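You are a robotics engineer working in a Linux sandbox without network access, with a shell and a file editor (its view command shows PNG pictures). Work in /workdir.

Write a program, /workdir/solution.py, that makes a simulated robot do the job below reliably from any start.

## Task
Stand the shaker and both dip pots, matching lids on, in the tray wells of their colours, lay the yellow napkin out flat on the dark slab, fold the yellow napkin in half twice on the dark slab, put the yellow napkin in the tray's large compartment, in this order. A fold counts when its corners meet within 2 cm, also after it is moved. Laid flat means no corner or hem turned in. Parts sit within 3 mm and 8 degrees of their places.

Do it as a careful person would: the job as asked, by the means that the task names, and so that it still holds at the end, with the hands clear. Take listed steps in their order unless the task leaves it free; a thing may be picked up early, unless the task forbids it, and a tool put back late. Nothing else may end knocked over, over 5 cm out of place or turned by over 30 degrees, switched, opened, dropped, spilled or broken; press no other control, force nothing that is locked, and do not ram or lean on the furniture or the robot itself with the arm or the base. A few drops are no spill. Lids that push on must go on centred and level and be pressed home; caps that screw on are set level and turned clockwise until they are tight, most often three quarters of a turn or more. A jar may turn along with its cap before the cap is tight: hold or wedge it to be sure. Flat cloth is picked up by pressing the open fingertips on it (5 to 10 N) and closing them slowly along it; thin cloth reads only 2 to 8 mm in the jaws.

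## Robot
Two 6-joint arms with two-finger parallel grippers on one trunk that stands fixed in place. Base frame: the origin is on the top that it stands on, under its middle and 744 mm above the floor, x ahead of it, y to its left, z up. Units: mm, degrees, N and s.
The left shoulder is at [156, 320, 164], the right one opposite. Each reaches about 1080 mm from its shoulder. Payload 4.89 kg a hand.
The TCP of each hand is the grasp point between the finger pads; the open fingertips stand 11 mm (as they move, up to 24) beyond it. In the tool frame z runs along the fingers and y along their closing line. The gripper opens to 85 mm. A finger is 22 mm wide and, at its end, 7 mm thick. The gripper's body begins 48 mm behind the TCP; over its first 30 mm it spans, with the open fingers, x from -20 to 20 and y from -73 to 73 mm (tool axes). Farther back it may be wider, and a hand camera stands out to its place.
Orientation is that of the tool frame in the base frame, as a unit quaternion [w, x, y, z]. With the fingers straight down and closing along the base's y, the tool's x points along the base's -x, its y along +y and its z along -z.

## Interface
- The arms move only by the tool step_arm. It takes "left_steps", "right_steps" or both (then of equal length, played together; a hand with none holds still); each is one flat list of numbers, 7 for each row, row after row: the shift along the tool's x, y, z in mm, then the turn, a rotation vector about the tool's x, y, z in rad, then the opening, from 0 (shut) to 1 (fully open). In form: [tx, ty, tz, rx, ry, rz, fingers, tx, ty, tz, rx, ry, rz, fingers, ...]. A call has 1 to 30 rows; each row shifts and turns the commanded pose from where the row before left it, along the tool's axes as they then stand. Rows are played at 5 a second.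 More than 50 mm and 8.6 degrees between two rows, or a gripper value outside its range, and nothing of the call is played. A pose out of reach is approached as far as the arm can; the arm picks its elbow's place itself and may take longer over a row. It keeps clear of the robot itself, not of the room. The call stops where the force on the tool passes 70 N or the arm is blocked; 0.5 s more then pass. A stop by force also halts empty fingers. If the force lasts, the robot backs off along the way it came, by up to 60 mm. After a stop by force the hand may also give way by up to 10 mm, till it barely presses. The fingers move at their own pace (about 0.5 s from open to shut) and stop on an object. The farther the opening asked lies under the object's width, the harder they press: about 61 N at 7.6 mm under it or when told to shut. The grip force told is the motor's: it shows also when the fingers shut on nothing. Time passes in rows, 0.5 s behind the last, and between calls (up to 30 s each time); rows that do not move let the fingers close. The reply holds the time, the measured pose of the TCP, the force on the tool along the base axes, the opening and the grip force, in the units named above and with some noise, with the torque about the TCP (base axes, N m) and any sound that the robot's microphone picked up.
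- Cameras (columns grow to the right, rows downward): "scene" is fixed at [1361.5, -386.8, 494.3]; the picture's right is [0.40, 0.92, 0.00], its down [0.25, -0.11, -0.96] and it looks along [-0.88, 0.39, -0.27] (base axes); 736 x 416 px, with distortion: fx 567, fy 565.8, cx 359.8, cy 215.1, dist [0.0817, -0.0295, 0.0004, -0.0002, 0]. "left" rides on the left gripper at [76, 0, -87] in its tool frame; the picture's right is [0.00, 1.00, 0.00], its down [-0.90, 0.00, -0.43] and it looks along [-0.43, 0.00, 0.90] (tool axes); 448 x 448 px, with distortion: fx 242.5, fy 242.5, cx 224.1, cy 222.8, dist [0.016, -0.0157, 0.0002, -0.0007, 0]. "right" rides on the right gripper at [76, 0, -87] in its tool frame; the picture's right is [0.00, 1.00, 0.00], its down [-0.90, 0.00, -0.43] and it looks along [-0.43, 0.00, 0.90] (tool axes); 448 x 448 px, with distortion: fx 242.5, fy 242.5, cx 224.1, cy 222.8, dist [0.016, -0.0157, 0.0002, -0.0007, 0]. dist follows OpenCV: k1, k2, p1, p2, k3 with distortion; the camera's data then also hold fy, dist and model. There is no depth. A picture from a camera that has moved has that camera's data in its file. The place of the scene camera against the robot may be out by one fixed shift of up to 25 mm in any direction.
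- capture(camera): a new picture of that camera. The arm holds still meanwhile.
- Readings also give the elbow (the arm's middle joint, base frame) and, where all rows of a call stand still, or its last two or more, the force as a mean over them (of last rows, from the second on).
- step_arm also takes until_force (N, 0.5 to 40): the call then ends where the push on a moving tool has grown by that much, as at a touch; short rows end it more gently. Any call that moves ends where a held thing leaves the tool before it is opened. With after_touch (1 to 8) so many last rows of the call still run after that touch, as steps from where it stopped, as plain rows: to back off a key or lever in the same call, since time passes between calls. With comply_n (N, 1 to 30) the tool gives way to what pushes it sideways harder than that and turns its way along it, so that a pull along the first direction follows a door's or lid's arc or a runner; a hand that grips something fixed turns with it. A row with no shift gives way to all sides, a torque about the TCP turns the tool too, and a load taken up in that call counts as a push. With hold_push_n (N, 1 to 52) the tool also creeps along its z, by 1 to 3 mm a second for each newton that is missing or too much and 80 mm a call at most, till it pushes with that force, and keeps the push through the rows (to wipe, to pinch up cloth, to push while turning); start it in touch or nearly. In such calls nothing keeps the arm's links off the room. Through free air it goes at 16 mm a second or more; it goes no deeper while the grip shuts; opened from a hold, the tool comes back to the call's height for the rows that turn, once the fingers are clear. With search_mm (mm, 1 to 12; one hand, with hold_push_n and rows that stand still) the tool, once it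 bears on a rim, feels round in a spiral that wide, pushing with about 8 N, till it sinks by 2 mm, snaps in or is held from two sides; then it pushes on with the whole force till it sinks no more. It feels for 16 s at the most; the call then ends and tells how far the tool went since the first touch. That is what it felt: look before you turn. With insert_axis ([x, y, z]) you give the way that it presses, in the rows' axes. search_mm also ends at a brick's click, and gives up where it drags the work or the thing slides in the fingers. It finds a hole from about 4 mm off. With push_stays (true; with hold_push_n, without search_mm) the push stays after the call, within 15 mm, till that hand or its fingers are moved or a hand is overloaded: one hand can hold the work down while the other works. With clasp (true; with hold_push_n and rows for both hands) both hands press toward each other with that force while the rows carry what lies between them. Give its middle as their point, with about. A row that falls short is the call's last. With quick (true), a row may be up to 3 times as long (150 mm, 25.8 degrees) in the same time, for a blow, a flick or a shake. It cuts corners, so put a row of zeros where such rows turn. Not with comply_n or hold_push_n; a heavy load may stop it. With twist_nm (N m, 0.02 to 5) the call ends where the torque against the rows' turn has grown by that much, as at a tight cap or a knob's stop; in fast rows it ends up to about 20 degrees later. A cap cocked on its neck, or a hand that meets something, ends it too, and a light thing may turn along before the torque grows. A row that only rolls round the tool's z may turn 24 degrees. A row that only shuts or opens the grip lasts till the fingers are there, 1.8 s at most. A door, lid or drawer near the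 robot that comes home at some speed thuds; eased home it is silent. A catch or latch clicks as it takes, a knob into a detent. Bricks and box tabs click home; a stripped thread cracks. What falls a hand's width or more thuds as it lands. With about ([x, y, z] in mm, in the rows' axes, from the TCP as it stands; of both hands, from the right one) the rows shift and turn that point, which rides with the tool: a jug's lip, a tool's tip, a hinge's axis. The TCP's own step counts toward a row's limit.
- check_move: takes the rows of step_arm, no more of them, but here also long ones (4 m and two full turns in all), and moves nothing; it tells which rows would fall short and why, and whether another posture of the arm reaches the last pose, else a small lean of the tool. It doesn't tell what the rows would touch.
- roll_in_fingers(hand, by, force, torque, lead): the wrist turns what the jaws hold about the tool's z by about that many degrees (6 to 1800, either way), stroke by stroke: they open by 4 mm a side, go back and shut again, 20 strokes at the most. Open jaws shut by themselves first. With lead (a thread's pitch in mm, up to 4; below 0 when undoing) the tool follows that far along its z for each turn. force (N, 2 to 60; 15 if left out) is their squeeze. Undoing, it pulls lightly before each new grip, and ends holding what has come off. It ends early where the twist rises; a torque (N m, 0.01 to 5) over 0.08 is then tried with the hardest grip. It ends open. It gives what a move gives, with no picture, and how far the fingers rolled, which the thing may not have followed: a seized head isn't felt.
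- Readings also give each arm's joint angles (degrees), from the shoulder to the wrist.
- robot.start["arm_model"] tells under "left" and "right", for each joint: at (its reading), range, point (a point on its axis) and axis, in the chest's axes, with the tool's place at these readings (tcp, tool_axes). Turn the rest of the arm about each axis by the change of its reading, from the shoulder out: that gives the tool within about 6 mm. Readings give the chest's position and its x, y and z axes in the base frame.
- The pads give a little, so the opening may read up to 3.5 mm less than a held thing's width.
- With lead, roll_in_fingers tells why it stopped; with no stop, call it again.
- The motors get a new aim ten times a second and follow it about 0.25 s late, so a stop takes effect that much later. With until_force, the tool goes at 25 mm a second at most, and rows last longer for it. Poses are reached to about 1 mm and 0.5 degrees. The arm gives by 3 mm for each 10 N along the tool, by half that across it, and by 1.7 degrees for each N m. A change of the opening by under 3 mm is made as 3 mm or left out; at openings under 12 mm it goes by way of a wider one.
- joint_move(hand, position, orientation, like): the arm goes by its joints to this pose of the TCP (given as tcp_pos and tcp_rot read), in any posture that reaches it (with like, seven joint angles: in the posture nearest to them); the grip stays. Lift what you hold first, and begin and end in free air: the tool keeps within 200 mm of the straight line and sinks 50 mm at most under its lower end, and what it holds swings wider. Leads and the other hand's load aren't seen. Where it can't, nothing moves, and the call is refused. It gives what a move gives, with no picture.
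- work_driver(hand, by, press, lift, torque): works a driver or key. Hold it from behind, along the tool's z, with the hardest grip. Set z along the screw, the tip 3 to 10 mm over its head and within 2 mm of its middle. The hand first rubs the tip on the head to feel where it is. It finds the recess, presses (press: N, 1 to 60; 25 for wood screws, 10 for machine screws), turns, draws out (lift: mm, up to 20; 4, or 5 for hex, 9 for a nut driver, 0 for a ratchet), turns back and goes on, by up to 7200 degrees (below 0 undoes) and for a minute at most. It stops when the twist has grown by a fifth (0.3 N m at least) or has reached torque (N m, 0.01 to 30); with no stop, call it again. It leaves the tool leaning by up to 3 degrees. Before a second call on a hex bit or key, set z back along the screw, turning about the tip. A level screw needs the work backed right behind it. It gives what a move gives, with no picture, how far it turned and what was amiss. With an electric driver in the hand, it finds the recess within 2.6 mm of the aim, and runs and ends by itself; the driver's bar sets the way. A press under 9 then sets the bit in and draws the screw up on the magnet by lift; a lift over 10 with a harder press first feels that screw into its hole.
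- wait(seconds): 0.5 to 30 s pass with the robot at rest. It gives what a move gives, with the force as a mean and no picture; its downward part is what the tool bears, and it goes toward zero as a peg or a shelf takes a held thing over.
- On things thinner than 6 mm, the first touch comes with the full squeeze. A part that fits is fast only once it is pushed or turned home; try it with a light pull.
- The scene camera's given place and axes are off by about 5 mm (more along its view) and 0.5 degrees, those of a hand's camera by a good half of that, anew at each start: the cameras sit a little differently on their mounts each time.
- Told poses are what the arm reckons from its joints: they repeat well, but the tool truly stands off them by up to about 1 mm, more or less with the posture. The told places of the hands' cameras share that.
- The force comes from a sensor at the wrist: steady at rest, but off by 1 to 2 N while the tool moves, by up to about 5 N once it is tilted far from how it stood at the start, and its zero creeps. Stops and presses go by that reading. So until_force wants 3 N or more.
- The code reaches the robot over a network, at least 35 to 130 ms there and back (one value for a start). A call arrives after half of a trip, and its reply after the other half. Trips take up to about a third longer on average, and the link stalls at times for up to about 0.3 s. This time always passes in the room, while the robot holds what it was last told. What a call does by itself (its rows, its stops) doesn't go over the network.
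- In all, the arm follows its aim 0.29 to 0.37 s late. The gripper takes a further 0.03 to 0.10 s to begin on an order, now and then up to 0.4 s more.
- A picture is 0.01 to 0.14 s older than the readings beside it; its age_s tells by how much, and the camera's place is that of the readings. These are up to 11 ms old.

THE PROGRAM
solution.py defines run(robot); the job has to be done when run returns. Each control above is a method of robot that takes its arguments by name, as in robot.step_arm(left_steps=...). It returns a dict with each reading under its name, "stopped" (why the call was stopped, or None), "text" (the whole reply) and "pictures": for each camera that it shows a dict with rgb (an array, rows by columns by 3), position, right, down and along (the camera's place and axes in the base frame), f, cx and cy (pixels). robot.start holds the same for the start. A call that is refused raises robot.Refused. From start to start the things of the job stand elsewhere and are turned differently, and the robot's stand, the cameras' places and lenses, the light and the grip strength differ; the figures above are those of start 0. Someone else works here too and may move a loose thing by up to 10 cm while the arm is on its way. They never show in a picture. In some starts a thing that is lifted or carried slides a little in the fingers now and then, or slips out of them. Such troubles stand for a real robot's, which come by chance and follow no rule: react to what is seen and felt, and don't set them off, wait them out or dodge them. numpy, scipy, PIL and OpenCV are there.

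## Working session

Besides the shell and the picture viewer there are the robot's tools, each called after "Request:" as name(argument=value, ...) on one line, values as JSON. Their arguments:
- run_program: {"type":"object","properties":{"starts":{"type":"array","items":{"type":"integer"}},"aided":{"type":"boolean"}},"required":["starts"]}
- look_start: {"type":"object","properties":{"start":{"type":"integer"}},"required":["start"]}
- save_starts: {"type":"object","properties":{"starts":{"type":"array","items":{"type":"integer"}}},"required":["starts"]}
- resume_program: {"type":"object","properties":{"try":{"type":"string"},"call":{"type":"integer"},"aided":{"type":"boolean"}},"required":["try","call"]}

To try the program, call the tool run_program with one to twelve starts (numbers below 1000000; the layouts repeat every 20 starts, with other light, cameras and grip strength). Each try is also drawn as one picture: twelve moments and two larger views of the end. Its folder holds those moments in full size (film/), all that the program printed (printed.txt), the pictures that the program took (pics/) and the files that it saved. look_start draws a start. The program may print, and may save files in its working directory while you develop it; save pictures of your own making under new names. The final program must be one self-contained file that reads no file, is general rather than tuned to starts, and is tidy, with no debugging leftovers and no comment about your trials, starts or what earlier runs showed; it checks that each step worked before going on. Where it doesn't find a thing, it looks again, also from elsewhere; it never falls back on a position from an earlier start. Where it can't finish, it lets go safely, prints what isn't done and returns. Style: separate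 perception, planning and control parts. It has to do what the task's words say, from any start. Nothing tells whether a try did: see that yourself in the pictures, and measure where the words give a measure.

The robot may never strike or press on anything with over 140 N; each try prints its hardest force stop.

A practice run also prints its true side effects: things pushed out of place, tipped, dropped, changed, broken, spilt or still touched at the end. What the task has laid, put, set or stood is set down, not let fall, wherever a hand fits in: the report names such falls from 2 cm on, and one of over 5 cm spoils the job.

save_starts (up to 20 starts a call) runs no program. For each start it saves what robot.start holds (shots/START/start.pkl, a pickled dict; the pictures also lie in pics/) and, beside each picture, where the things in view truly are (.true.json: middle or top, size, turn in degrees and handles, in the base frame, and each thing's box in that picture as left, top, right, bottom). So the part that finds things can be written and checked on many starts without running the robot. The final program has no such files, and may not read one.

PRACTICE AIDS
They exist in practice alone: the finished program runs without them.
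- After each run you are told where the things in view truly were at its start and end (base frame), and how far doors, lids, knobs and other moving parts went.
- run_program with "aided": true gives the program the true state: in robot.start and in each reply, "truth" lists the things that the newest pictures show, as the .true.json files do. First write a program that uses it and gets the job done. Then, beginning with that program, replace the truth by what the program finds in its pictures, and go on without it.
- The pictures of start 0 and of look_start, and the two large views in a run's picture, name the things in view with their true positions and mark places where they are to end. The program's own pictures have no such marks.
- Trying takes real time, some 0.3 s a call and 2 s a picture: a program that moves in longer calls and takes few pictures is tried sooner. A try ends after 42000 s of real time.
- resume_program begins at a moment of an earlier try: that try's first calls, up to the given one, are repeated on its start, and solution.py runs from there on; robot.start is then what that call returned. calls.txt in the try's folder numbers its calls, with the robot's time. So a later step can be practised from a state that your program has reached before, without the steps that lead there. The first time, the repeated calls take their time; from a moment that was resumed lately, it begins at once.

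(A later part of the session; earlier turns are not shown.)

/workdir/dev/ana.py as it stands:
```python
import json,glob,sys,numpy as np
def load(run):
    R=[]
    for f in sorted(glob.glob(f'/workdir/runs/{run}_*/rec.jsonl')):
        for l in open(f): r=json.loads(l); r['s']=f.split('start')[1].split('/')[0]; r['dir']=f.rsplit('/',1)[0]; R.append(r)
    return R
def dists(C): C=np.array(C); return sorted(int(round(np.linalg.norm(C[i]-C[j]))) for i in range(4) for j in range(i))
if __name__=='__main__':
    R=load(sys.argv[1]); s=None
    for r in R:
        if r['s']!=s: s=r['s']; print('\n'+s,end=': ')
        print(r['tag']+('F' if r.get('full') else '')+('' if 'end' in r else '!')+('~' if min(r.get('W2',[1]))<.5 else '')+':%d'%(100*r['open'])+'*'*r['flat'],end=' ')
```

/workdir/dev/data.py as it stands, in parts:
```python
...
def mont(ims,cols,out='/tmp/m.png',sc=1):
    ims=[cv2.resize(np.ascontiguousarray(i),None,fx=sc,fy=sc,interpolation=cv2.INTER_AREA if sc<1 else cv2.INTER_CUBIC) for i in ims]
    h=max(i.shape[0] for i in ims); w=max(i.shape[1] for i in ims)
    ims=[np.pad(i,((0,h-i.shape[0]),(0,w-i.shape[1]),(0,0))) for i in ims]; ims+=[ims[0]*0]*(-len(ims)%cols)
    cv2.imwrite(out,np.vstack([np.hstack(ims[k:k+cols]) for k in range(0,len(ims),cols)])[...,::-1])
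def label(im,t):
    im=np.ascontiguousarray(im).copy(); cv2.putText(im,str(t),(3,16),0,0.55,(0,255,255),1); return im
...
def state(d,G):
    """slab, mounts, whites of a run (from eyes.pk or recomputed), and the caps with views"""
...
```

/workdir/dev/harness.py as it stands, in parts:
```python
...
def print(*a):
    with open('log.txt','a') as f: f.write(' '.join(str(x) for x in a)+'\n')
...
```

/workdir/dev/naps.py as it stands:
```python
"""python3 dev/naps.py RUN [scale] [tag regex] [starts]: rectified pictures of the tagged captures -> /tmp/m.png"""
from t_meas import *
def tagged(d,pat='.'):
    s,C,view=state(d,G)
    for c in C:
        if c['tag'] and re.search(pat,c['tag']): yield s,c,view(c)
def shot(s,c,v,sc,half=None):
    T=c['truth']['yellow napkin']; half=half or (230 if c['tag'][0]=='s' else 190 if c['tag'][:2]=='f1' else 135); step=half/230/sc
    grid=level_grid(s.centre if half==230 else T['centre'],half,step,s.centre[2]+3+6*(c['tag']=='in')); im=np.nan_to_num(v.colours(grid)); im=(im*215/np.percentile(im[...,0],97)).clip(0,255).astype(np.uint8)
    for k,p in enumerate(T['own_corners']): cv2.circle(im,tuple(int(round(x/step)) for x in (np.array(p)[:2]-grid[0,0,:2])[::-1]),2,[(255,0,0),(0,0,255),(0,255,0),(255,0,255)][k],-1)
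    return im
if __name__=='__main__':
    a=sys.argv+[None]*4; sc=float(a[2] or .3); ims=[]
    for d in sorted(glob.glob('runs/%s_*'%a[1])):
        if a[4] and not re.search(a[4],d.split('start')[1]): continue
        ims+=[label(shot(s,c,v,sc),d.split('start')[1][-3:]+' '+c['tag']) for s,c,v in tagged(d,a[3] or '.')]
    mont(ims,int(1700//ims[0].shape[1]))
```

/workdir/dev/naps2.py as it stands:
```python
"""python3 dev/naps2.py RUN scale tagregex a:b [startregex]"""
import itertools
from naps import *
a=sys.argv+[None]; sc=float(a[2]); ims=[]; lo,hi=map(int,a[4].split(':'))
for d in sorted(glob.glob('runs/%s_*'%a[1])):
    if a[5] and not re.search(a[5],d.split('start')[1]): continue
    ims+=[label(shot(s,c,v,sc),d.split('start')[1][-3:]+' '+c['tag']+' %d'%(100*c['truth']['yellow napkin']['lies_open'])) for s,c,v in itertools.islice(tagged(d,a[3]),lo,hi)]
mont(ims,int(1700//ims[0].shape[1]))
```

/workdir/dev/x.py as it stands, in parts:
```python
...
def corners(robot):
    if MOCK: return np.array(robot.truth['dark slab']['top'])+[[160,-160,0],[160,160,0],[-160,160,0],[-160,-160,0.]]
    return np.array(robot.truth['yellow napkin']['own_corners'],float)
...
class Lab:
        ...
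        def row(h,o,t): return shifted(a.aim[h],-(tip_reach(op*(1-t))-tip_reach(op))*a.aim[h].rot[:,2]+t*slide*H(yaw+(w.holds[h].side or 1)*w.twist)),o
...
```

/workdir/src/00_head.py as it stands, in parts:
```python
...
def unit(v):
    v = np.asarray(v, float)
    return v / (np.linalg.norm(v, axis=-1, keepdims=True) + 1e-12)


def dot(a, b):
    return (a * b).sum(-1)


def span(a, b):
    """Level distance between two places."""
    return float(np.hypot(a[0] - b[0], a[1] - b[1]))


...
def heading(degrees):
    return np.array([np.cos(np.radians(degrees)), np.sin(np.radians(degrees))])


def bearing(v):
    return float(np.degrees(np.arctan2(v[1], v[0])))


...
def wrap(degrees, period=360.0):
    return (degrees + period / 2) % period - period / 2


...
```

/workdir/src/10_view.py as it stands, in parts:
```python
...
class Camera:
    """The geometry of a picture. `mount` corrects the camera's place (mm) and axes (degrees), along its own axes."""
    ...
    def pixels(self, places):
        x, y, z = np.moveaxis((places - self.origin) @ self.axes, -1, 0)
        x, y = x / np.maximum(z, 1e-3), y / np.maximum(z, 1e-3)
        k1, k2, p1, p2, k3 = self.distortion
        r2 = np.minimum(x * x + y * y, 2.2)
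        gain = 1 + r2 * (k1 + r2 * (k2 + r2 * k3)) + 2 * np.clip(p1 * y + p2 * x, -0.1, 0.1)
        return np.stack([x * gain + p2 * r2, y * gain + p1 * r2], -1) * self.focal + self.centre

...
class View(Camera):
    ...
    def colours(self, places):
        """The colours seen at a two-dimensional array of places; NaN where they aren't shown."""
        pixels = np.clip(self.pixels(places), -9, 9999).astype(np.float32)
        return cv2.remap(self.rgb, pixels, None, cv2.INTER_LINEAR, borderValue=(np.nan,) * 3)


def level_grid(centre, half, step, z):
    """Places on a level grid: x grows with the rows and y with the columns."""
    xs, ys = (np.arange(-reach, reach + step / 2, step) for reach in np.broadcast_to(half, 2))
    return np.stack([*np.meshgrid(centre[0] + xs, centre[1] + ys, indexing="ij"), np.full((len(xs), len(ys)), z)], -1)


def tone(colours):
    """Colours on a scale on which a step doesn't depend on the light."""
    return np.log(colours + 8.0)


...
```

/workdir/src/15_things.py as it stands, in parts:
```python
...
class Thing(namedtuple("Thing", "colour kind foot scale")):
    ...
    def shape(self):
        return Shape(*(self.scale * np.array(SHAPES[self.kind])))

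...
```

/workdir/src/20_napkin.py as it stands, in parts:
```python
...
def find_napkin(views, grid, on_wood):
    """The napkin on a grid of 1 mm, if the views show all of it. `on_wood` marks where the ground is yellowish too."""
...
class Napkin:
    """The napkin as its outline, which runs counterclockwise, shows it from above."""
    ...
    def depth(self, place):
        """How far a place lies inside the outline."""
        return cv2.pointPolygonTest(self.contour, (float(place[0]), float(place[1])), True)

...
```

```bash
cd /workdir && cat > dev/an2.py <<'E'
from ana import *
import itertools
for s,G in itertools.groupby(load(sys.argv[1]),lambda r:r['s']):
    def one(r):
        D=dists(r['C1']); grip='NOPLAN' if 'W' not in r else ','.join('%g>%g/%d'%x for x in zip(r['O'],r['W'],r['GF'])) if 'end' not in r or min(r['GF2'])<2 or len(sys.argv)>2 else ''
        return r['tag']+'!'*('end' not in r)+(' '+grip if grip else '')+' '+str({'p1':D[3],'p2':D[:4],'f1':D[:2]}.get(r['op'],D)).replace(' ','')
    print(s,' | '.join(map(one,G)))
E
python3 dev/an2.py 026 v; python3 dev/naps2.py 026 0.42 '^(s1|s2|f|c)' 0:4 '729|778|789|814|849|874|898|909|934|958'
```

```text
729 s1 2.5>2.1/27,2.5>2.1/38 314 | s2 2.5>2.1/34,2.5>2.1/39 [314,316,320,323] | f1c! NOPLAN [314,316] | f2r0 2.5>2.1/32,2.5>1.5/46 [8,10,315,318,325,328]
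754 s1! 2.5>2.9/0,2.5>2.1/8 254 | s2! NOPLAN [75,110,130,254] | s2! NOPLAN [75,110,130,254] | s2! NOPLAN [75,110,130,254]
778 s1 0.7>1.9/36,0.7>1.9/37 308 | s2 2.5>1.9/36,1.6>1.9/37 [66,97,163,272] | s2 1.6>1.9/36,0.7>1.9/36 [168,251,267,272] | s2 0.7>1.9/3,2.5>2.6/6 [232,270,322,325]
789 s1 2.5>2.8/4,2.5>2.1/11 283 | s2 2.5>2.4/5,2.5>2.1/11 [318,319,319,323] | f1c! NOPLAN [318,319] | f2c 2.5>2.1/7,2.5>2.4/7 [19,46,295,309,321,335]
814 s1 2.5>2.7/4,2.5>2/14 308 | s2 2.5>2/10,2.5>2/17 [309,309,314,323] | f1r38! 2.5>3.1/0,2.5>2/30 [291,300]
838 s1! 0.7>2/23,1.6>0.8/23 252 | s2! NOPLAN [79,105,125,252] | s2! NOPLAN [79,105,125,252]
849 s1 2.5>2/14,2.5>2/14 287 | s2 2.5>2/13,2.5>2/18 [311,315,320,325] | f1c! NOPLAN [311,315] | f2r2 2.5>2/19,2.5>2/12 [11,28,299,310,312,323]
874 s1 2.5>2.5/9,2.5>1.9/10 313 | s2 2.5>1.9/20,1.6>1.6/76 [311,317,320,323] | f1r38 2.5>1.9/12,2.5>1.9/25 [3,9] | f2c 2.5>4.3/15,2.5>2.8/76 [4,19,34,34,40,41] | c20! 2.5>2.8/0 [4,16,43,44,47,47] | c28 2.5>2.5/21 [9,45,52,52,71,79]
898 s1 2.5>2.4/6,1.6>1.5/75 297 | s2 2.5>2.4/4,1.6>1.5/75 [316,317,322,324] | f1r30! 1.6>0/60,2.5>2/30 [279,309] | f2r0 2.5>2/6,2.5>2.4/7 [21,29,304,323,325,344]
909 s1 2.5>2.4/24,2.5>1.9/16 315 | s2 2.5>1.9/12,2.5>1.9/31 [312,317,318,321] | f1c! NOPLAN [312,317] | f2r1 2.5>1.9/29,2.5>1.9/22 [3,4,318,320,320,321]
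934 s1 2.5>2.9/16,2.5>2/36 316 | s2 2.5>2.3/25,2.5>2/25 [293,313,322,323] | s2 2.5>2/29,2.5>2/29 [291,318,324,324] | s2! 2.5>2/19,0.7>0/0 [252,288,311,324]
958 s1 0.7>2.7/4,0.7>2.4/3 284 | s2 0.7>2/22,2.5>2.4/5 [318,318,324,324] | f1r30! 0.7>0/18,0.7>2.4/2 [282,298] | f2c 0.7>2.4/3,2.5>2.4/5 [18,53,284,285,303,307]
```

View /tmp/m.png

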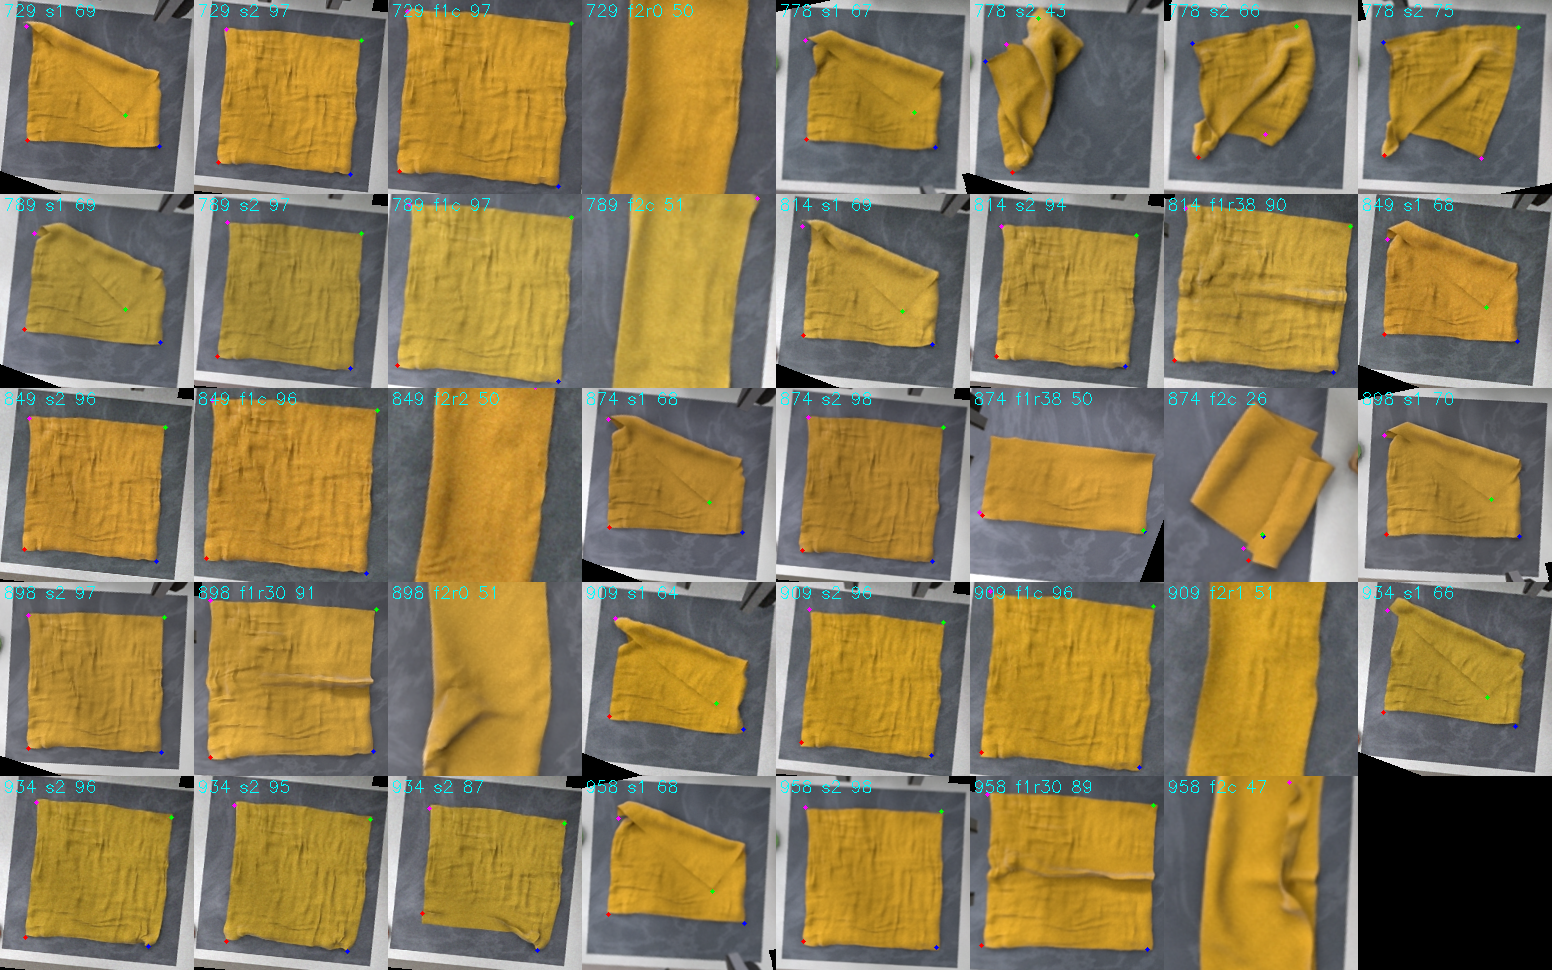

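```bash
cd /workdir && python3 - <<'E'
import sys; sys.path.insert(0,'/workdir/dev')
from ana import *
np.set_printoptions(precision=0,suppress=True)
for r in load('026'):
    if 'op' in r.get('g',{}) and 'm' in r:
        f=np.array([np.cos(np.radians(r['yaw'])),np.sin(np.radians(r['yaw'])),0]); C=(np.array(r['C0'])-r['m'])@f
        print(r['s'],r['tag'],r['tilts'],C,'hang z',np.array(r['Ch'])[:,2] if 'Ch' in r else '',dists(r['C1'])[:2])
print('true corner outside visual corner (along fresh hem, along side) for c0..c3; visual/true fresh hem')
for run in('025','026'):
  for r in load(run):
    if (r['op']=='p2' or r.get('k')==0) and dists(r['C1'])[0]>300:
        C=np.array(r['C1'])[:,:2]; Q=np.array(r['Q']); Q=Q[[np.linalg.norm(Q-c,axis=1).argmin() for c in C]]; u=(C[2]-C[3])/np.linalg.norm(C[2]-C[3]); A=np.array([u,[-u[1],u[0]]]).T
        print(r['s'],*((C-Q)@A*np.sign((C-C.mean(0))@A)),round(np.linalg.norm(Q[2]-Q[3])),round(np.linalg.norm(C[2]-C[3])))
E
grep -h "left the" runs/026_start778/log.txt | cut -c1-250 | head -3; grep -h check runs/026_start814/log.txt | cut -c1-160
```

```text
729 f2r0 [0, -15] [ 154. -161. -160.  163.] hang z [46. 48. 43. 46.] [8, 10]
814 f1r38 [0, 15] [-148. -153.  161.  161.] hang z  [291, 300]
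849 f2r2 [0, -15] [ 155. -160. -160.  164.] hang z [49. 50. 44. 51.] [11, 28]
874 f1r38 [0, 15] [-156. -159.  161.  161.] hang z [55. 59. 56. 59.] [3, 9]
898 f1r30 [0, 15] [-155. -160.  162.  162.] hang z  [279, 309]
898 f2r0 [0, 0] [ 153. -169. -166.  161.] hang z [68. 52. 47. 47.] [21, 29]
909 f2r1 [0, 15] [ 155. -156. -156.  166.] hang z [46. 45. 43. 45.] [3, 4]
958 f1r30 [0, 15] [-156. -162.  162.  162.] hang z  [282, 298]
true corner outside visual corner (along fresh hem, along side) for c0..c3; visual/true fresh hem
489 [-1.  8.] [ 2. -3.] [3. 4.] [ 8. -6.] 306 317
498 [ 4. 10.] [-10.   0.] [ 2. -2.] [15. -8.] 309 326
509 [1. 3.] [-7. -2.] [-0. -2.] [ 9. -7.] 315 324
529 [-3.  0.] [-0. -4.] [3. 3.] [ 8. -2.] 312 324
558 [-1.  2.] [ 1. -6.] [2. 3.] [ 8. -3.] 312 322
569 [1. 0.] [ 2. -7.] [2. 4.] [10.  1.] 314 325
589 [-1. 13.] [-6. -4.] [0. 1.] [ 16. -10.] 310 326
729 [-3.  9.] [3. 1.] [4. 1.] [ 7. -5.] 312 323
789 [3. 8.] [-4. -5.] [-3.  3.] [12. -6.] 310 319
814 [-0.  1.] [-6. -5.] [-2.  2.] [13. -7.] 312 323
849 [-4.  9.] [3. 0.] [ 5. -2.] [ 8. -7.] 312 325
874 [-6.  6.] [ 4. -4.] [3. 2.] [ 8. -5.] 311 323
898 [-1. 12.] [ 4. -0.] [ 5. -2.] [ 7. -6.] 312 324
909 [-1.  4.] [-4. -6.] [1. 5.] [15.  2.] 306 321
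958 [ 4. -1.] [-6. -6.] [0. 6.] [13.  2.] 311 324
  #43 t92.3 step L [220.2, 123.5, 262.3] F[-0.3, 0.5, -0.2] w3.2 g0 R [205.6, -84.8, 261.5] F[0.1, 0.5, -0.5] w1.9 g37 stopped in row 13 (left hand): the held thing left the tool; the commanded pose is now the measured one 
   check right hand would fall short: row 10 (row 10: the arm would meet the other arm; short by 27.0 mm and 0.0 degrees; no clear posture reaches the last pose
```

```bash
cd /workdir && cat > /tmp/a.py <<'E'
import sys; sys.path.insert(0,'/workdir/dev')
from naps import *
ims=[]
for st in(849,729,909):
    L=list(tagged('runs/026_start%d'%st,'^f2')); ims+=[label(shot(*L[0],.9,200)[:400,:400],str(st))]
L=list(tagged('runs/026_start874','^z1')); ims+=[np.ascontiguousarray(np.asarray(c['pic']['rgb'])[:400,24:424]) for s,c,v in L]
for st in(849,729,874):
    d='runs/026_start%d'%st; n=int(re.findall(r'tag (\d+) h',open(d+'/log.txt').read())[0]); c=pickle.load(open(d+'/cap%03d.pk'%n,'rb')); u,v=Camera(c['pic']).pixels(np.array(c['truth']['yellow napkin']['centre'],float)).astype(int)
    ims+=[cv2.resize(np.asarray(c['pic']['rgb'])[v-100:v+100,u-100:u+100],(400,400),interpolation=cv2.INTER_CUBIC)]; print(c['truth']['yellow napkin']['own_corners'])
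mont(ims,4)
E
python3 /tmp/a.py
```

```text
[[503.0, 135.0, 49.0], [511.0, 144.0, 50.0], [192.0, 183.0, 44.0], [195.0, 149.0, 51.0]]
[[501.0, 144.0, 46.0], [507.0, 151.0, 48.0], [186.0, 186.0, 43.0], [185.0, 178.0, 46.0]]
[[469.0, -144.0, 55.0], [504.0, 173.0, 59.0], [505.0, 172.0, 56.0], [457.0, -145.0, 59.0]]
```

View /tmp/m.png

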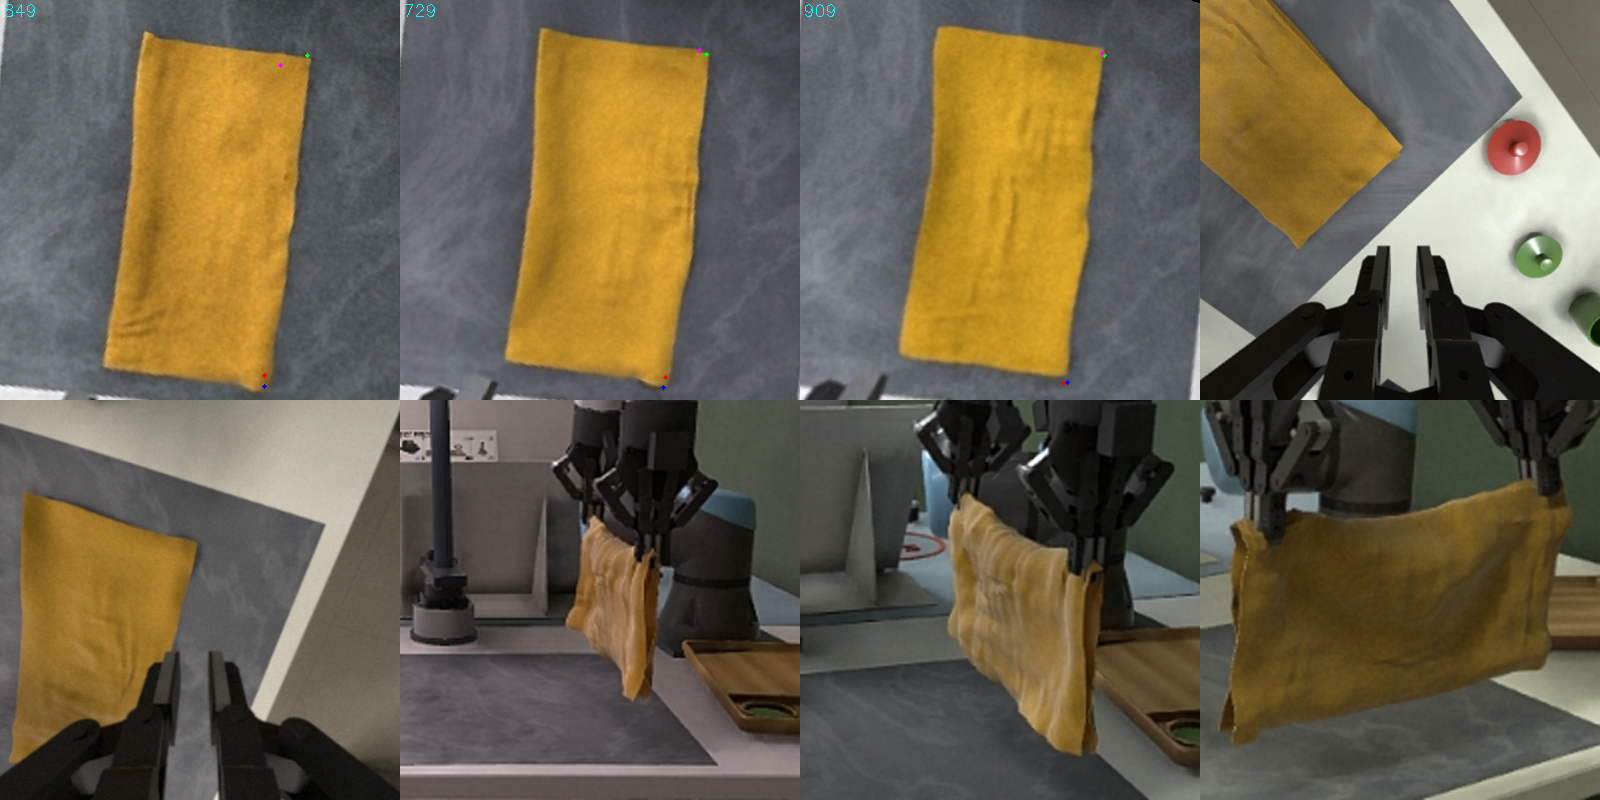

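```bash
cd /workdir
cat > /tmp/a.py <<'E'
import sys; sys.path.insert(0,'/workdir/dev')
from naps import *
from ana import load,dists
np.set_printoptions(precision=1,suppress=True); E=[]
for run in('025','026'):
  for r in load(run):
    if (r['op']=='p2' or r.get('k')==0) and dists(r['C1'])[0]>300:
        s,Cs,view=state(r['dir'],G); v=view(Cs[r['pic']-1]); g=level_grid(s.centre,300,1.,s.centre[2]+3); n=find_napkin([v],g,np.zeros(g.shape[:2],bool))
        if n is None: continue
        C=np.array(r['C1'])[:,:2]; S=324; T=[C[0]+S/2*unit(C[1]-C[0]),C[2]+S/2*unit(C[1]-C[2]),(C[2]+C[3])/2,C[3]+S/2*unit(C[0]-C[3])]; U=unit(np.roll(C,-1,0)-C); row=[]
        Q=n.corners(); a=np.mean([wrap(bearing(Q[i]-Q[i-1]),90) for i in range(4)]); M=n.centre+np.array([220*heading(a+45+90*k) for k in range(4)])
        B=cv2.minAreaRect(n.contour)
        for Q in(Q,cv2.boxPoints(B),M):
            Q=Q[[np.linalg.norm(Q-c,axis=1).argmin() for c in C]]; row.append(dot((Q+np.roll(Q,-1,0))/2-T,U))
        E.append(row); print(r['s'],np.array(B[1]).round(),round(n.area**.5),[round(-n.depth(q)) for q in n.corners()],end='; ')
E=np.array(E); print(); print(E.mean(0)); print(E.std(0)); print(abs(E).max(0))
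E
python3 /tmp/a.py
```

```text
489 [323. 330.] 316 [6, 0, 6, 2]; 498 [325. 322.] 314 [4, 1, 11, 2]; 509 [325. 328.] 318 [0, 0, 4, 2]; 529 [321. 325.] 316 [1, 1, 6, 2]; 558 [325. 324.] 316 [1, 1, 7, 3]; 569 [325. 326.] 318 [1, 1, 4, 2]; 589 [318. 323.] 311 [7, 1, 19, 2]; 729 [322. 326.] 315 [3, 3, 4, 3]; 789 [325. 331.] 318 [7, 0, 6, 2]; 814 [323. 325.] 315 [4, 0, 6, 2]; 849 [321. 327.] 315 [3, 0, 5, 3]; 874 [324. 328.] 316 [6, 5, 6, 3]; 898 [321. 329.] 316 [4, 2, 6, 3]; 909 [321. 325.] 313 [4, 2, 6, 4]; 958 [325. 328.] 319 [3, 0, 5, 2]; 
[[-4.6 -0.4 -4.4 -9.9]
 [-3.8  3.3 -3.5 -3.9]
 [-6.6  0.9 -6.5 -7. ]]
[[3.9 3.3 2.4 3.8]
 [3.2 3.8 3.2 3. ]
 [3.8 3.4 2.2 4.1]]
[[11.5  6.2  7.9 16.4]
 [ 9.3  8.5  9.6  9.2]
 [12.7  6.5 10.3 14.8]]
```

```bash
cd /workdir && grep -n "class Site" -A62 src/15_things.py; cat src/30_kin.py | sed -n 1,91p | grep -n -A22 "def own_room"; grep -v "^  #.*wait" runs/026_start838/log.txt | sed -n '24,50p' | cut -c1-70
```

```text
201:class Site:
202-    """What is known of the table and the things on it."""
203-
204-    def __init__(self):
205-        self.level = 0.0
206-        self.slab = None
207-        self.wall = None
208-        self.tray = None
209-        self.things = {}
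210-        self.seated = []
211-
212-    def grid(self):
213-        """The part of the table's level that the arms can work on."""
214-        return level_grid((250, 0), (430, 760), 2.5, self.level)
215-
216-    def ground(self, place):
217-        """The place on the table, or on the tray's floor, under a place."""
218-        compartment = self.tray.compartment
219-        return at_height(place, compartment.centre[2] if compartment.beyond(place) < 0 else self.level)
220-
221-    def on_tray(self, places):
222-        compartment = self.tray.compartment
223-        wells = compartment._replace(centre=(compartment.centre + self.tray.wells["grey"].foot) / 2)
224-        return np.minimum(compartment.beyond(places), wells.beyond(places) - 10) < 14
225-
226-    def obstacles(self, apart_from=None):
227-        """The things as capsules, leaving out one of them and what it stands on."""
228-        things = [thing for thing in self.things.values()
229-                  if apart_from is None or thing.key != apart_from.key and span(thing.foot, apart_from.foot) > 15]
230-        return capsules([(thing.foot, thing.foot + (thing.shape.height - 0.7 * thing.shape.girth) * UP, thing.shape.girth)
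231-                         for thing in things]) if things else None
232-
233-    def free_room(self, places):
234-        """How far places on the table lie from the robot's feet, the wells and the things."""
235-        discs = [(np.zeros(2), 50), *((SHOULDER * mirror, 75) for mirror in MIRROR.values()),
236-                 *((thing.foot, thing.shape.girth) for thing in [*self.tray.wells.values(), *self.things.values()])]
237-        return np.min([np.linalg.norm(places[..., :2] - centre[:2], axis=-1) - radius for centre, radius in discs], axis=0)
238-
239-
240-def bare_spots(view, site):
241-    """Places on the slab with nothing near them, the freest first."""
242-    grid = level_grid(site.slab.centre, 1.45 * site.slab.half, 4.0, site.level)
243-    bare = (tint(view.colours(grid), "grey") > 0.5) & (site.slab.beyond(grid) < 25)
244-    room = np.minimum(4.0 * ndimage.distance_transform_edt(bare), site.free_room(grid))
245-    return [place for place, free in peaks(room, grid, 70, 5) if free > 45]
73:def own_room(joints, links):
74-    """How much room (mm) postures leave to the arm itself, the trunk, the joints' ends and singular postures."""
75-    lift, bend, pitch = np.moveaxis(np.radians(joints[..., 1:4]), -1, 0)
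76-    wrist_reach = UPPER_ARM * np.sin(lift) + FOREARM * np.sin(lift + bend) + WRIST_DROP * np.cos(lift + bend - pitch)
77-    return np.min([gap(part(links, WRIST), part(links, STAND)) - 30, stand_room(links, links),
78-                   gap(part(links, np.s_[2:12]), TRUNK) - 14, gap(part(links, FINGERS), TRUNK) - 6,
79-                   4 * np.minimum(joints - JOINT_RANGE[:, 0], JOINT_RANGE[:, 1] - joints).min(-1) - 12,
80-                   4 * (joints[..., 2] - 16), 4 * (65 - abs(joints[..., 4] - 90)), wrist_reach - 90], axis=0)
81-
82-
83-def stand_room(links, stand_links):
84-    """A hand's room to an arm's stand, round which the robot keeps a wide berth."""
85-    return (gap(part(links, HAND), part(stand_links, STAND)) - 24) / 2
86-
87-
88-def mutual_room(links, other_links):
89-    """How much room the two arms leave to each other."""
90-    return np.min([gap(part(links, ARM), other_links) - 15, gap(links, part(other_links, ARM)) - 15,
91-                   stand_room(links, other_links), gap(part(links, HAND), part(other_links, HAND)) - 4], axis=0)
  #24 t47.8 step L [273.5, 144.3, 146.1] F[0.0, 0.3, -1.2] w30.0 g0 R 
  #25 t50.3 step R [379.6, 24.5, 422.9] F[0.5, 0.0, -0.3] w30.0 g0  
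  #26 cap004 right
  #27 t51.9 step R [379.6, 24.6, 414.2] F[0.2, -1.0, -1.1] w30.0 g0  
  #28 cap005 right
  #29 t54.2 step R [507.8, 5.3, 414.1] F[-0.4, -0.2, -0.1] w30.0 g0  
  #30 cap006 right
tag 6 s1
> s1 open 0.42 top 31 D [79] vis [327, 277, 266, 177] [31, 122, 13, 4]
  #31 t56.9 step R [380.0, 24.7, 422.5] F[0.2, 0.0, -0.6] w30.0 g0  
  #32 cap007 right
  #33 t58.5 step R [379.7, 24.8, 414.1] F[0.5, -0.3, 0.0] w30.0 g0  
  #34 cap008 right
  #35 t60.5 step R [277.2, -55.3, 414.9] F[-0.2, -0.1, -0.2] w30.0 g0 
  #36 cap009 right
  #37 t62.6 step R [363.5, -103.6, 414.4] F[0.2, -0.4, -0.9] w30.0 g0 
  #38 cap010 right
  #39 t65.1 step R [187.3, -28.9, 414.2] F[0.1, 0.1, -0.1] w30.0 g0  
  #40 cap011 right
tag 11 s2
> s2 open 0.42 top 31 D [79] vis [183, 226, 318, 195] [4, 1, 24, 66] 2
  #41 t68.1 step R [377.9, -7.0, 422.9] F[-0.5, -0.3, -0.7] w30.0 g0  
  #42 cap012 right
  #43 t69.8 step R [377.5, -7.1, 414.3] F[0.3, -0.7, -0.2] w30.0 g0  
  #44 cap013 right
  #45 t72.8 step R [461.4, -47.8, 413.4] F[0.3, -0.3, -1.0] w30.0 g0  
  #46 cap014 right
```

```bash
cd /workdir && cat > /tmp/a.py <<'E'
import sys; sys.path.insert(0,'/workdir/dev')
from naps import *
s,Cs,view=state('runs/026_start838',G); ims=[]
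for c in Cs[-7:]:
    v=view(c); g=level_grid(s.centre,420,1.,s.centre[2]+3); n=find_napkin([v],g,np.zeros(g.shape[:2],bool)); col=np.nan_to_num(v.colours(g)); r,gr,b=np.moveaxis(tone(col),-1,0); gold=(gr-b)*(r-gr>-.04)*(r-gr<.8*(gr-b)); print(n and n.area,np.sort(gold,axis=None)[-9000],tone(col[430:440,480:490]).mean((0,1)))
    ims.append(cv2.resize((col*200).clip(0,255).astype('uint8'),(230,230)))
mont(ims,7)
E
python3 /tmp/a.py
```

```text
None 1.2725127 [5.165612  4.871425  3.6102996]
41505.0 1.2752793 [5.187964  4.897904  3.6579807]
None 1.2693415 [5.181507  4.889769  3.6320658]
None 1.261044 [5.233823  4.9421997 3.702529 ]
None 1.2475166 [5.1367784 4.8453364 3.6100028]
None 1.2774818 [5.1725807 4.8782625 3.6205714]
None 1.2535887 [5.1197557 4.826409  3.6044943]
```

View /tmp/m.png

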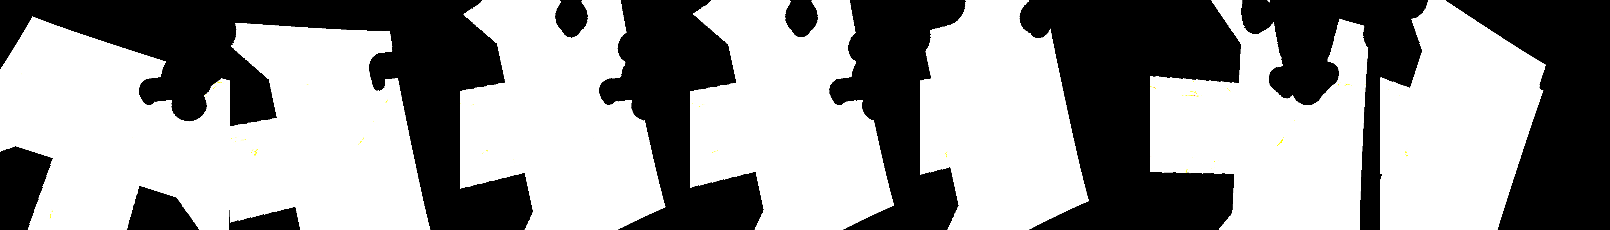

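```bash
cd /workdir && cat > dev/t_flat.py <<'E'
from naps import *
from ana import load,dists
rows=[]; cache={}
for run in sys.argv[1:]:
  for r in load(run):
    if r['open']>.85 and dists(r['C1'])[0]>200:
        if r['dir'] not in cache: cache={r['dir']:state(r['dir'],G)}
        s,Cs,view=cache[r['dir']]; v=view(Cs[r['pic']-1]); g=level_grid(s.centre,300,1.,s.centre[2]+3); n=find_napkin([v],g,np.zeros(g.shape[:2],bool))
        if n is not None: rows.append((r['dir'],r['pic'],np.array(r['C1']),r['open'],n.outline))
pickle.dump(rows,open('/tmp/flat.pk','wb'))
E
python3 dev/t_flat.py 024 025 026; cat > /tmp/a.py <<'E'
import sys; sys.path.insert(0,'/workdir/dev')
from naps import *
np.set_printoptions(precision=3,suppress=True,linewidth=200); F=[]
for d,p,C,o,out in pickle.load(open('/tmp/flat.pk','rb')):
    n=Napkin(out); Q=n.corners(); S=[span(a,b) for a,b in zip(Q,np.roll(Q,1,0))]; B=cv2.minAreaRect(n.contour)
    F.append([324-min(span(C[i],C[i-1]) for i in range(4)),max(n.depth(c) for c in C),o,min(S)/max(S),max(-n.depth(q) for q in Q),n.area/max(B[1])**2,max(-n.depth(q) for q in cv2.boxPoints(B)),n.area**.5])
F=np.array(F); print('short inset open ratio gap fill boxgap size')
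for lo,hi in((-9,12),(12,18),(18,24),(24,32),(32,45),(45,200)):
    k=(F[:,0]>lo)&(F[:,0]<=hi); print(lo,hi,k.sum(),*np.percentile(F[k],[5,50,95],axis=0).T[1:],'pass',[round(np.mean((F[k,3]>a)&(F[k,4]<b)&(F[k,5]>c)),2) for a,b,c in((.95,12,.9),(.94,12,.91),(.95,10,.915),(.93,14,.9))])
E
python3 /tmp/a.py | sed 's/np.float64//g'
```

```text
short inset open ratio gap fill boxgap size
-9 12 18 [-2.854 -0.354  2.854] [0.96  0.97  0.971] [0.951 0.971 0.98 ] [ 3.684  7.114 11.565] [0.918 0.936 0.948] [ 9.817 12.481 14.894] [313.627 315.629 319.584] pass [(0.94), (1.0), (0.78), (1.0)]
12 18 51 [-3.303  0.     2.118] [0.94 0.96 0.98] [0.949 0.974 0.991] [ 5.23  10.92  17.117] [0.912 0.929 0.944] [10.138 15.165 23.841] [313.216 316.478 319.707] pass [(0.55), (0.53), (0.25), (0.71)]
18 24 26 [-2.652 -0.707  6.201] [0.92 0.96 0.97] [0.919 0.971 0.992] [ 8.724 16.307 27.856] [0.913 0.924 0.942] [15.405 24.252 29.639] [310.515 316.677 319.987] pass [(0.19), (0.19), (0.12), (0.27)]
24 32 26 [-1.311  2.921 14.089] [0.903 0.94  0.96 ] [0.903 0.954 0.986] [11.008 19.443 29.68 ] [0.891 0.927 0.945] [17.95  24.298 34.558] [309.528 314.386 318.994] pass [(0.04), (0.08), (0.04), (0.15)]
32 45 80 [-1.    10.    21.101] [0.88 0.93 0.96] [0.896 0.953 0.981] [ 8.5   18.652 28.03 ] [0.878 0.912 0.941] [16.816 25.635 36.06 ] [304.738 312.445 318.112] pass [(0.01), (0.02), (0.0), (0.08)]
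45 200 79 [ 1.414 14.849 23.461] [0.86 0.91 0.95] [0.839 0.918 0.969] [10.243 23.237 37.22 ] [0.832 0.895 0.927] [15.43  28.297 44.476] [297.294 307.364 316.298] pass [(0.0), (0.01), (0.0), (0.01)]
```

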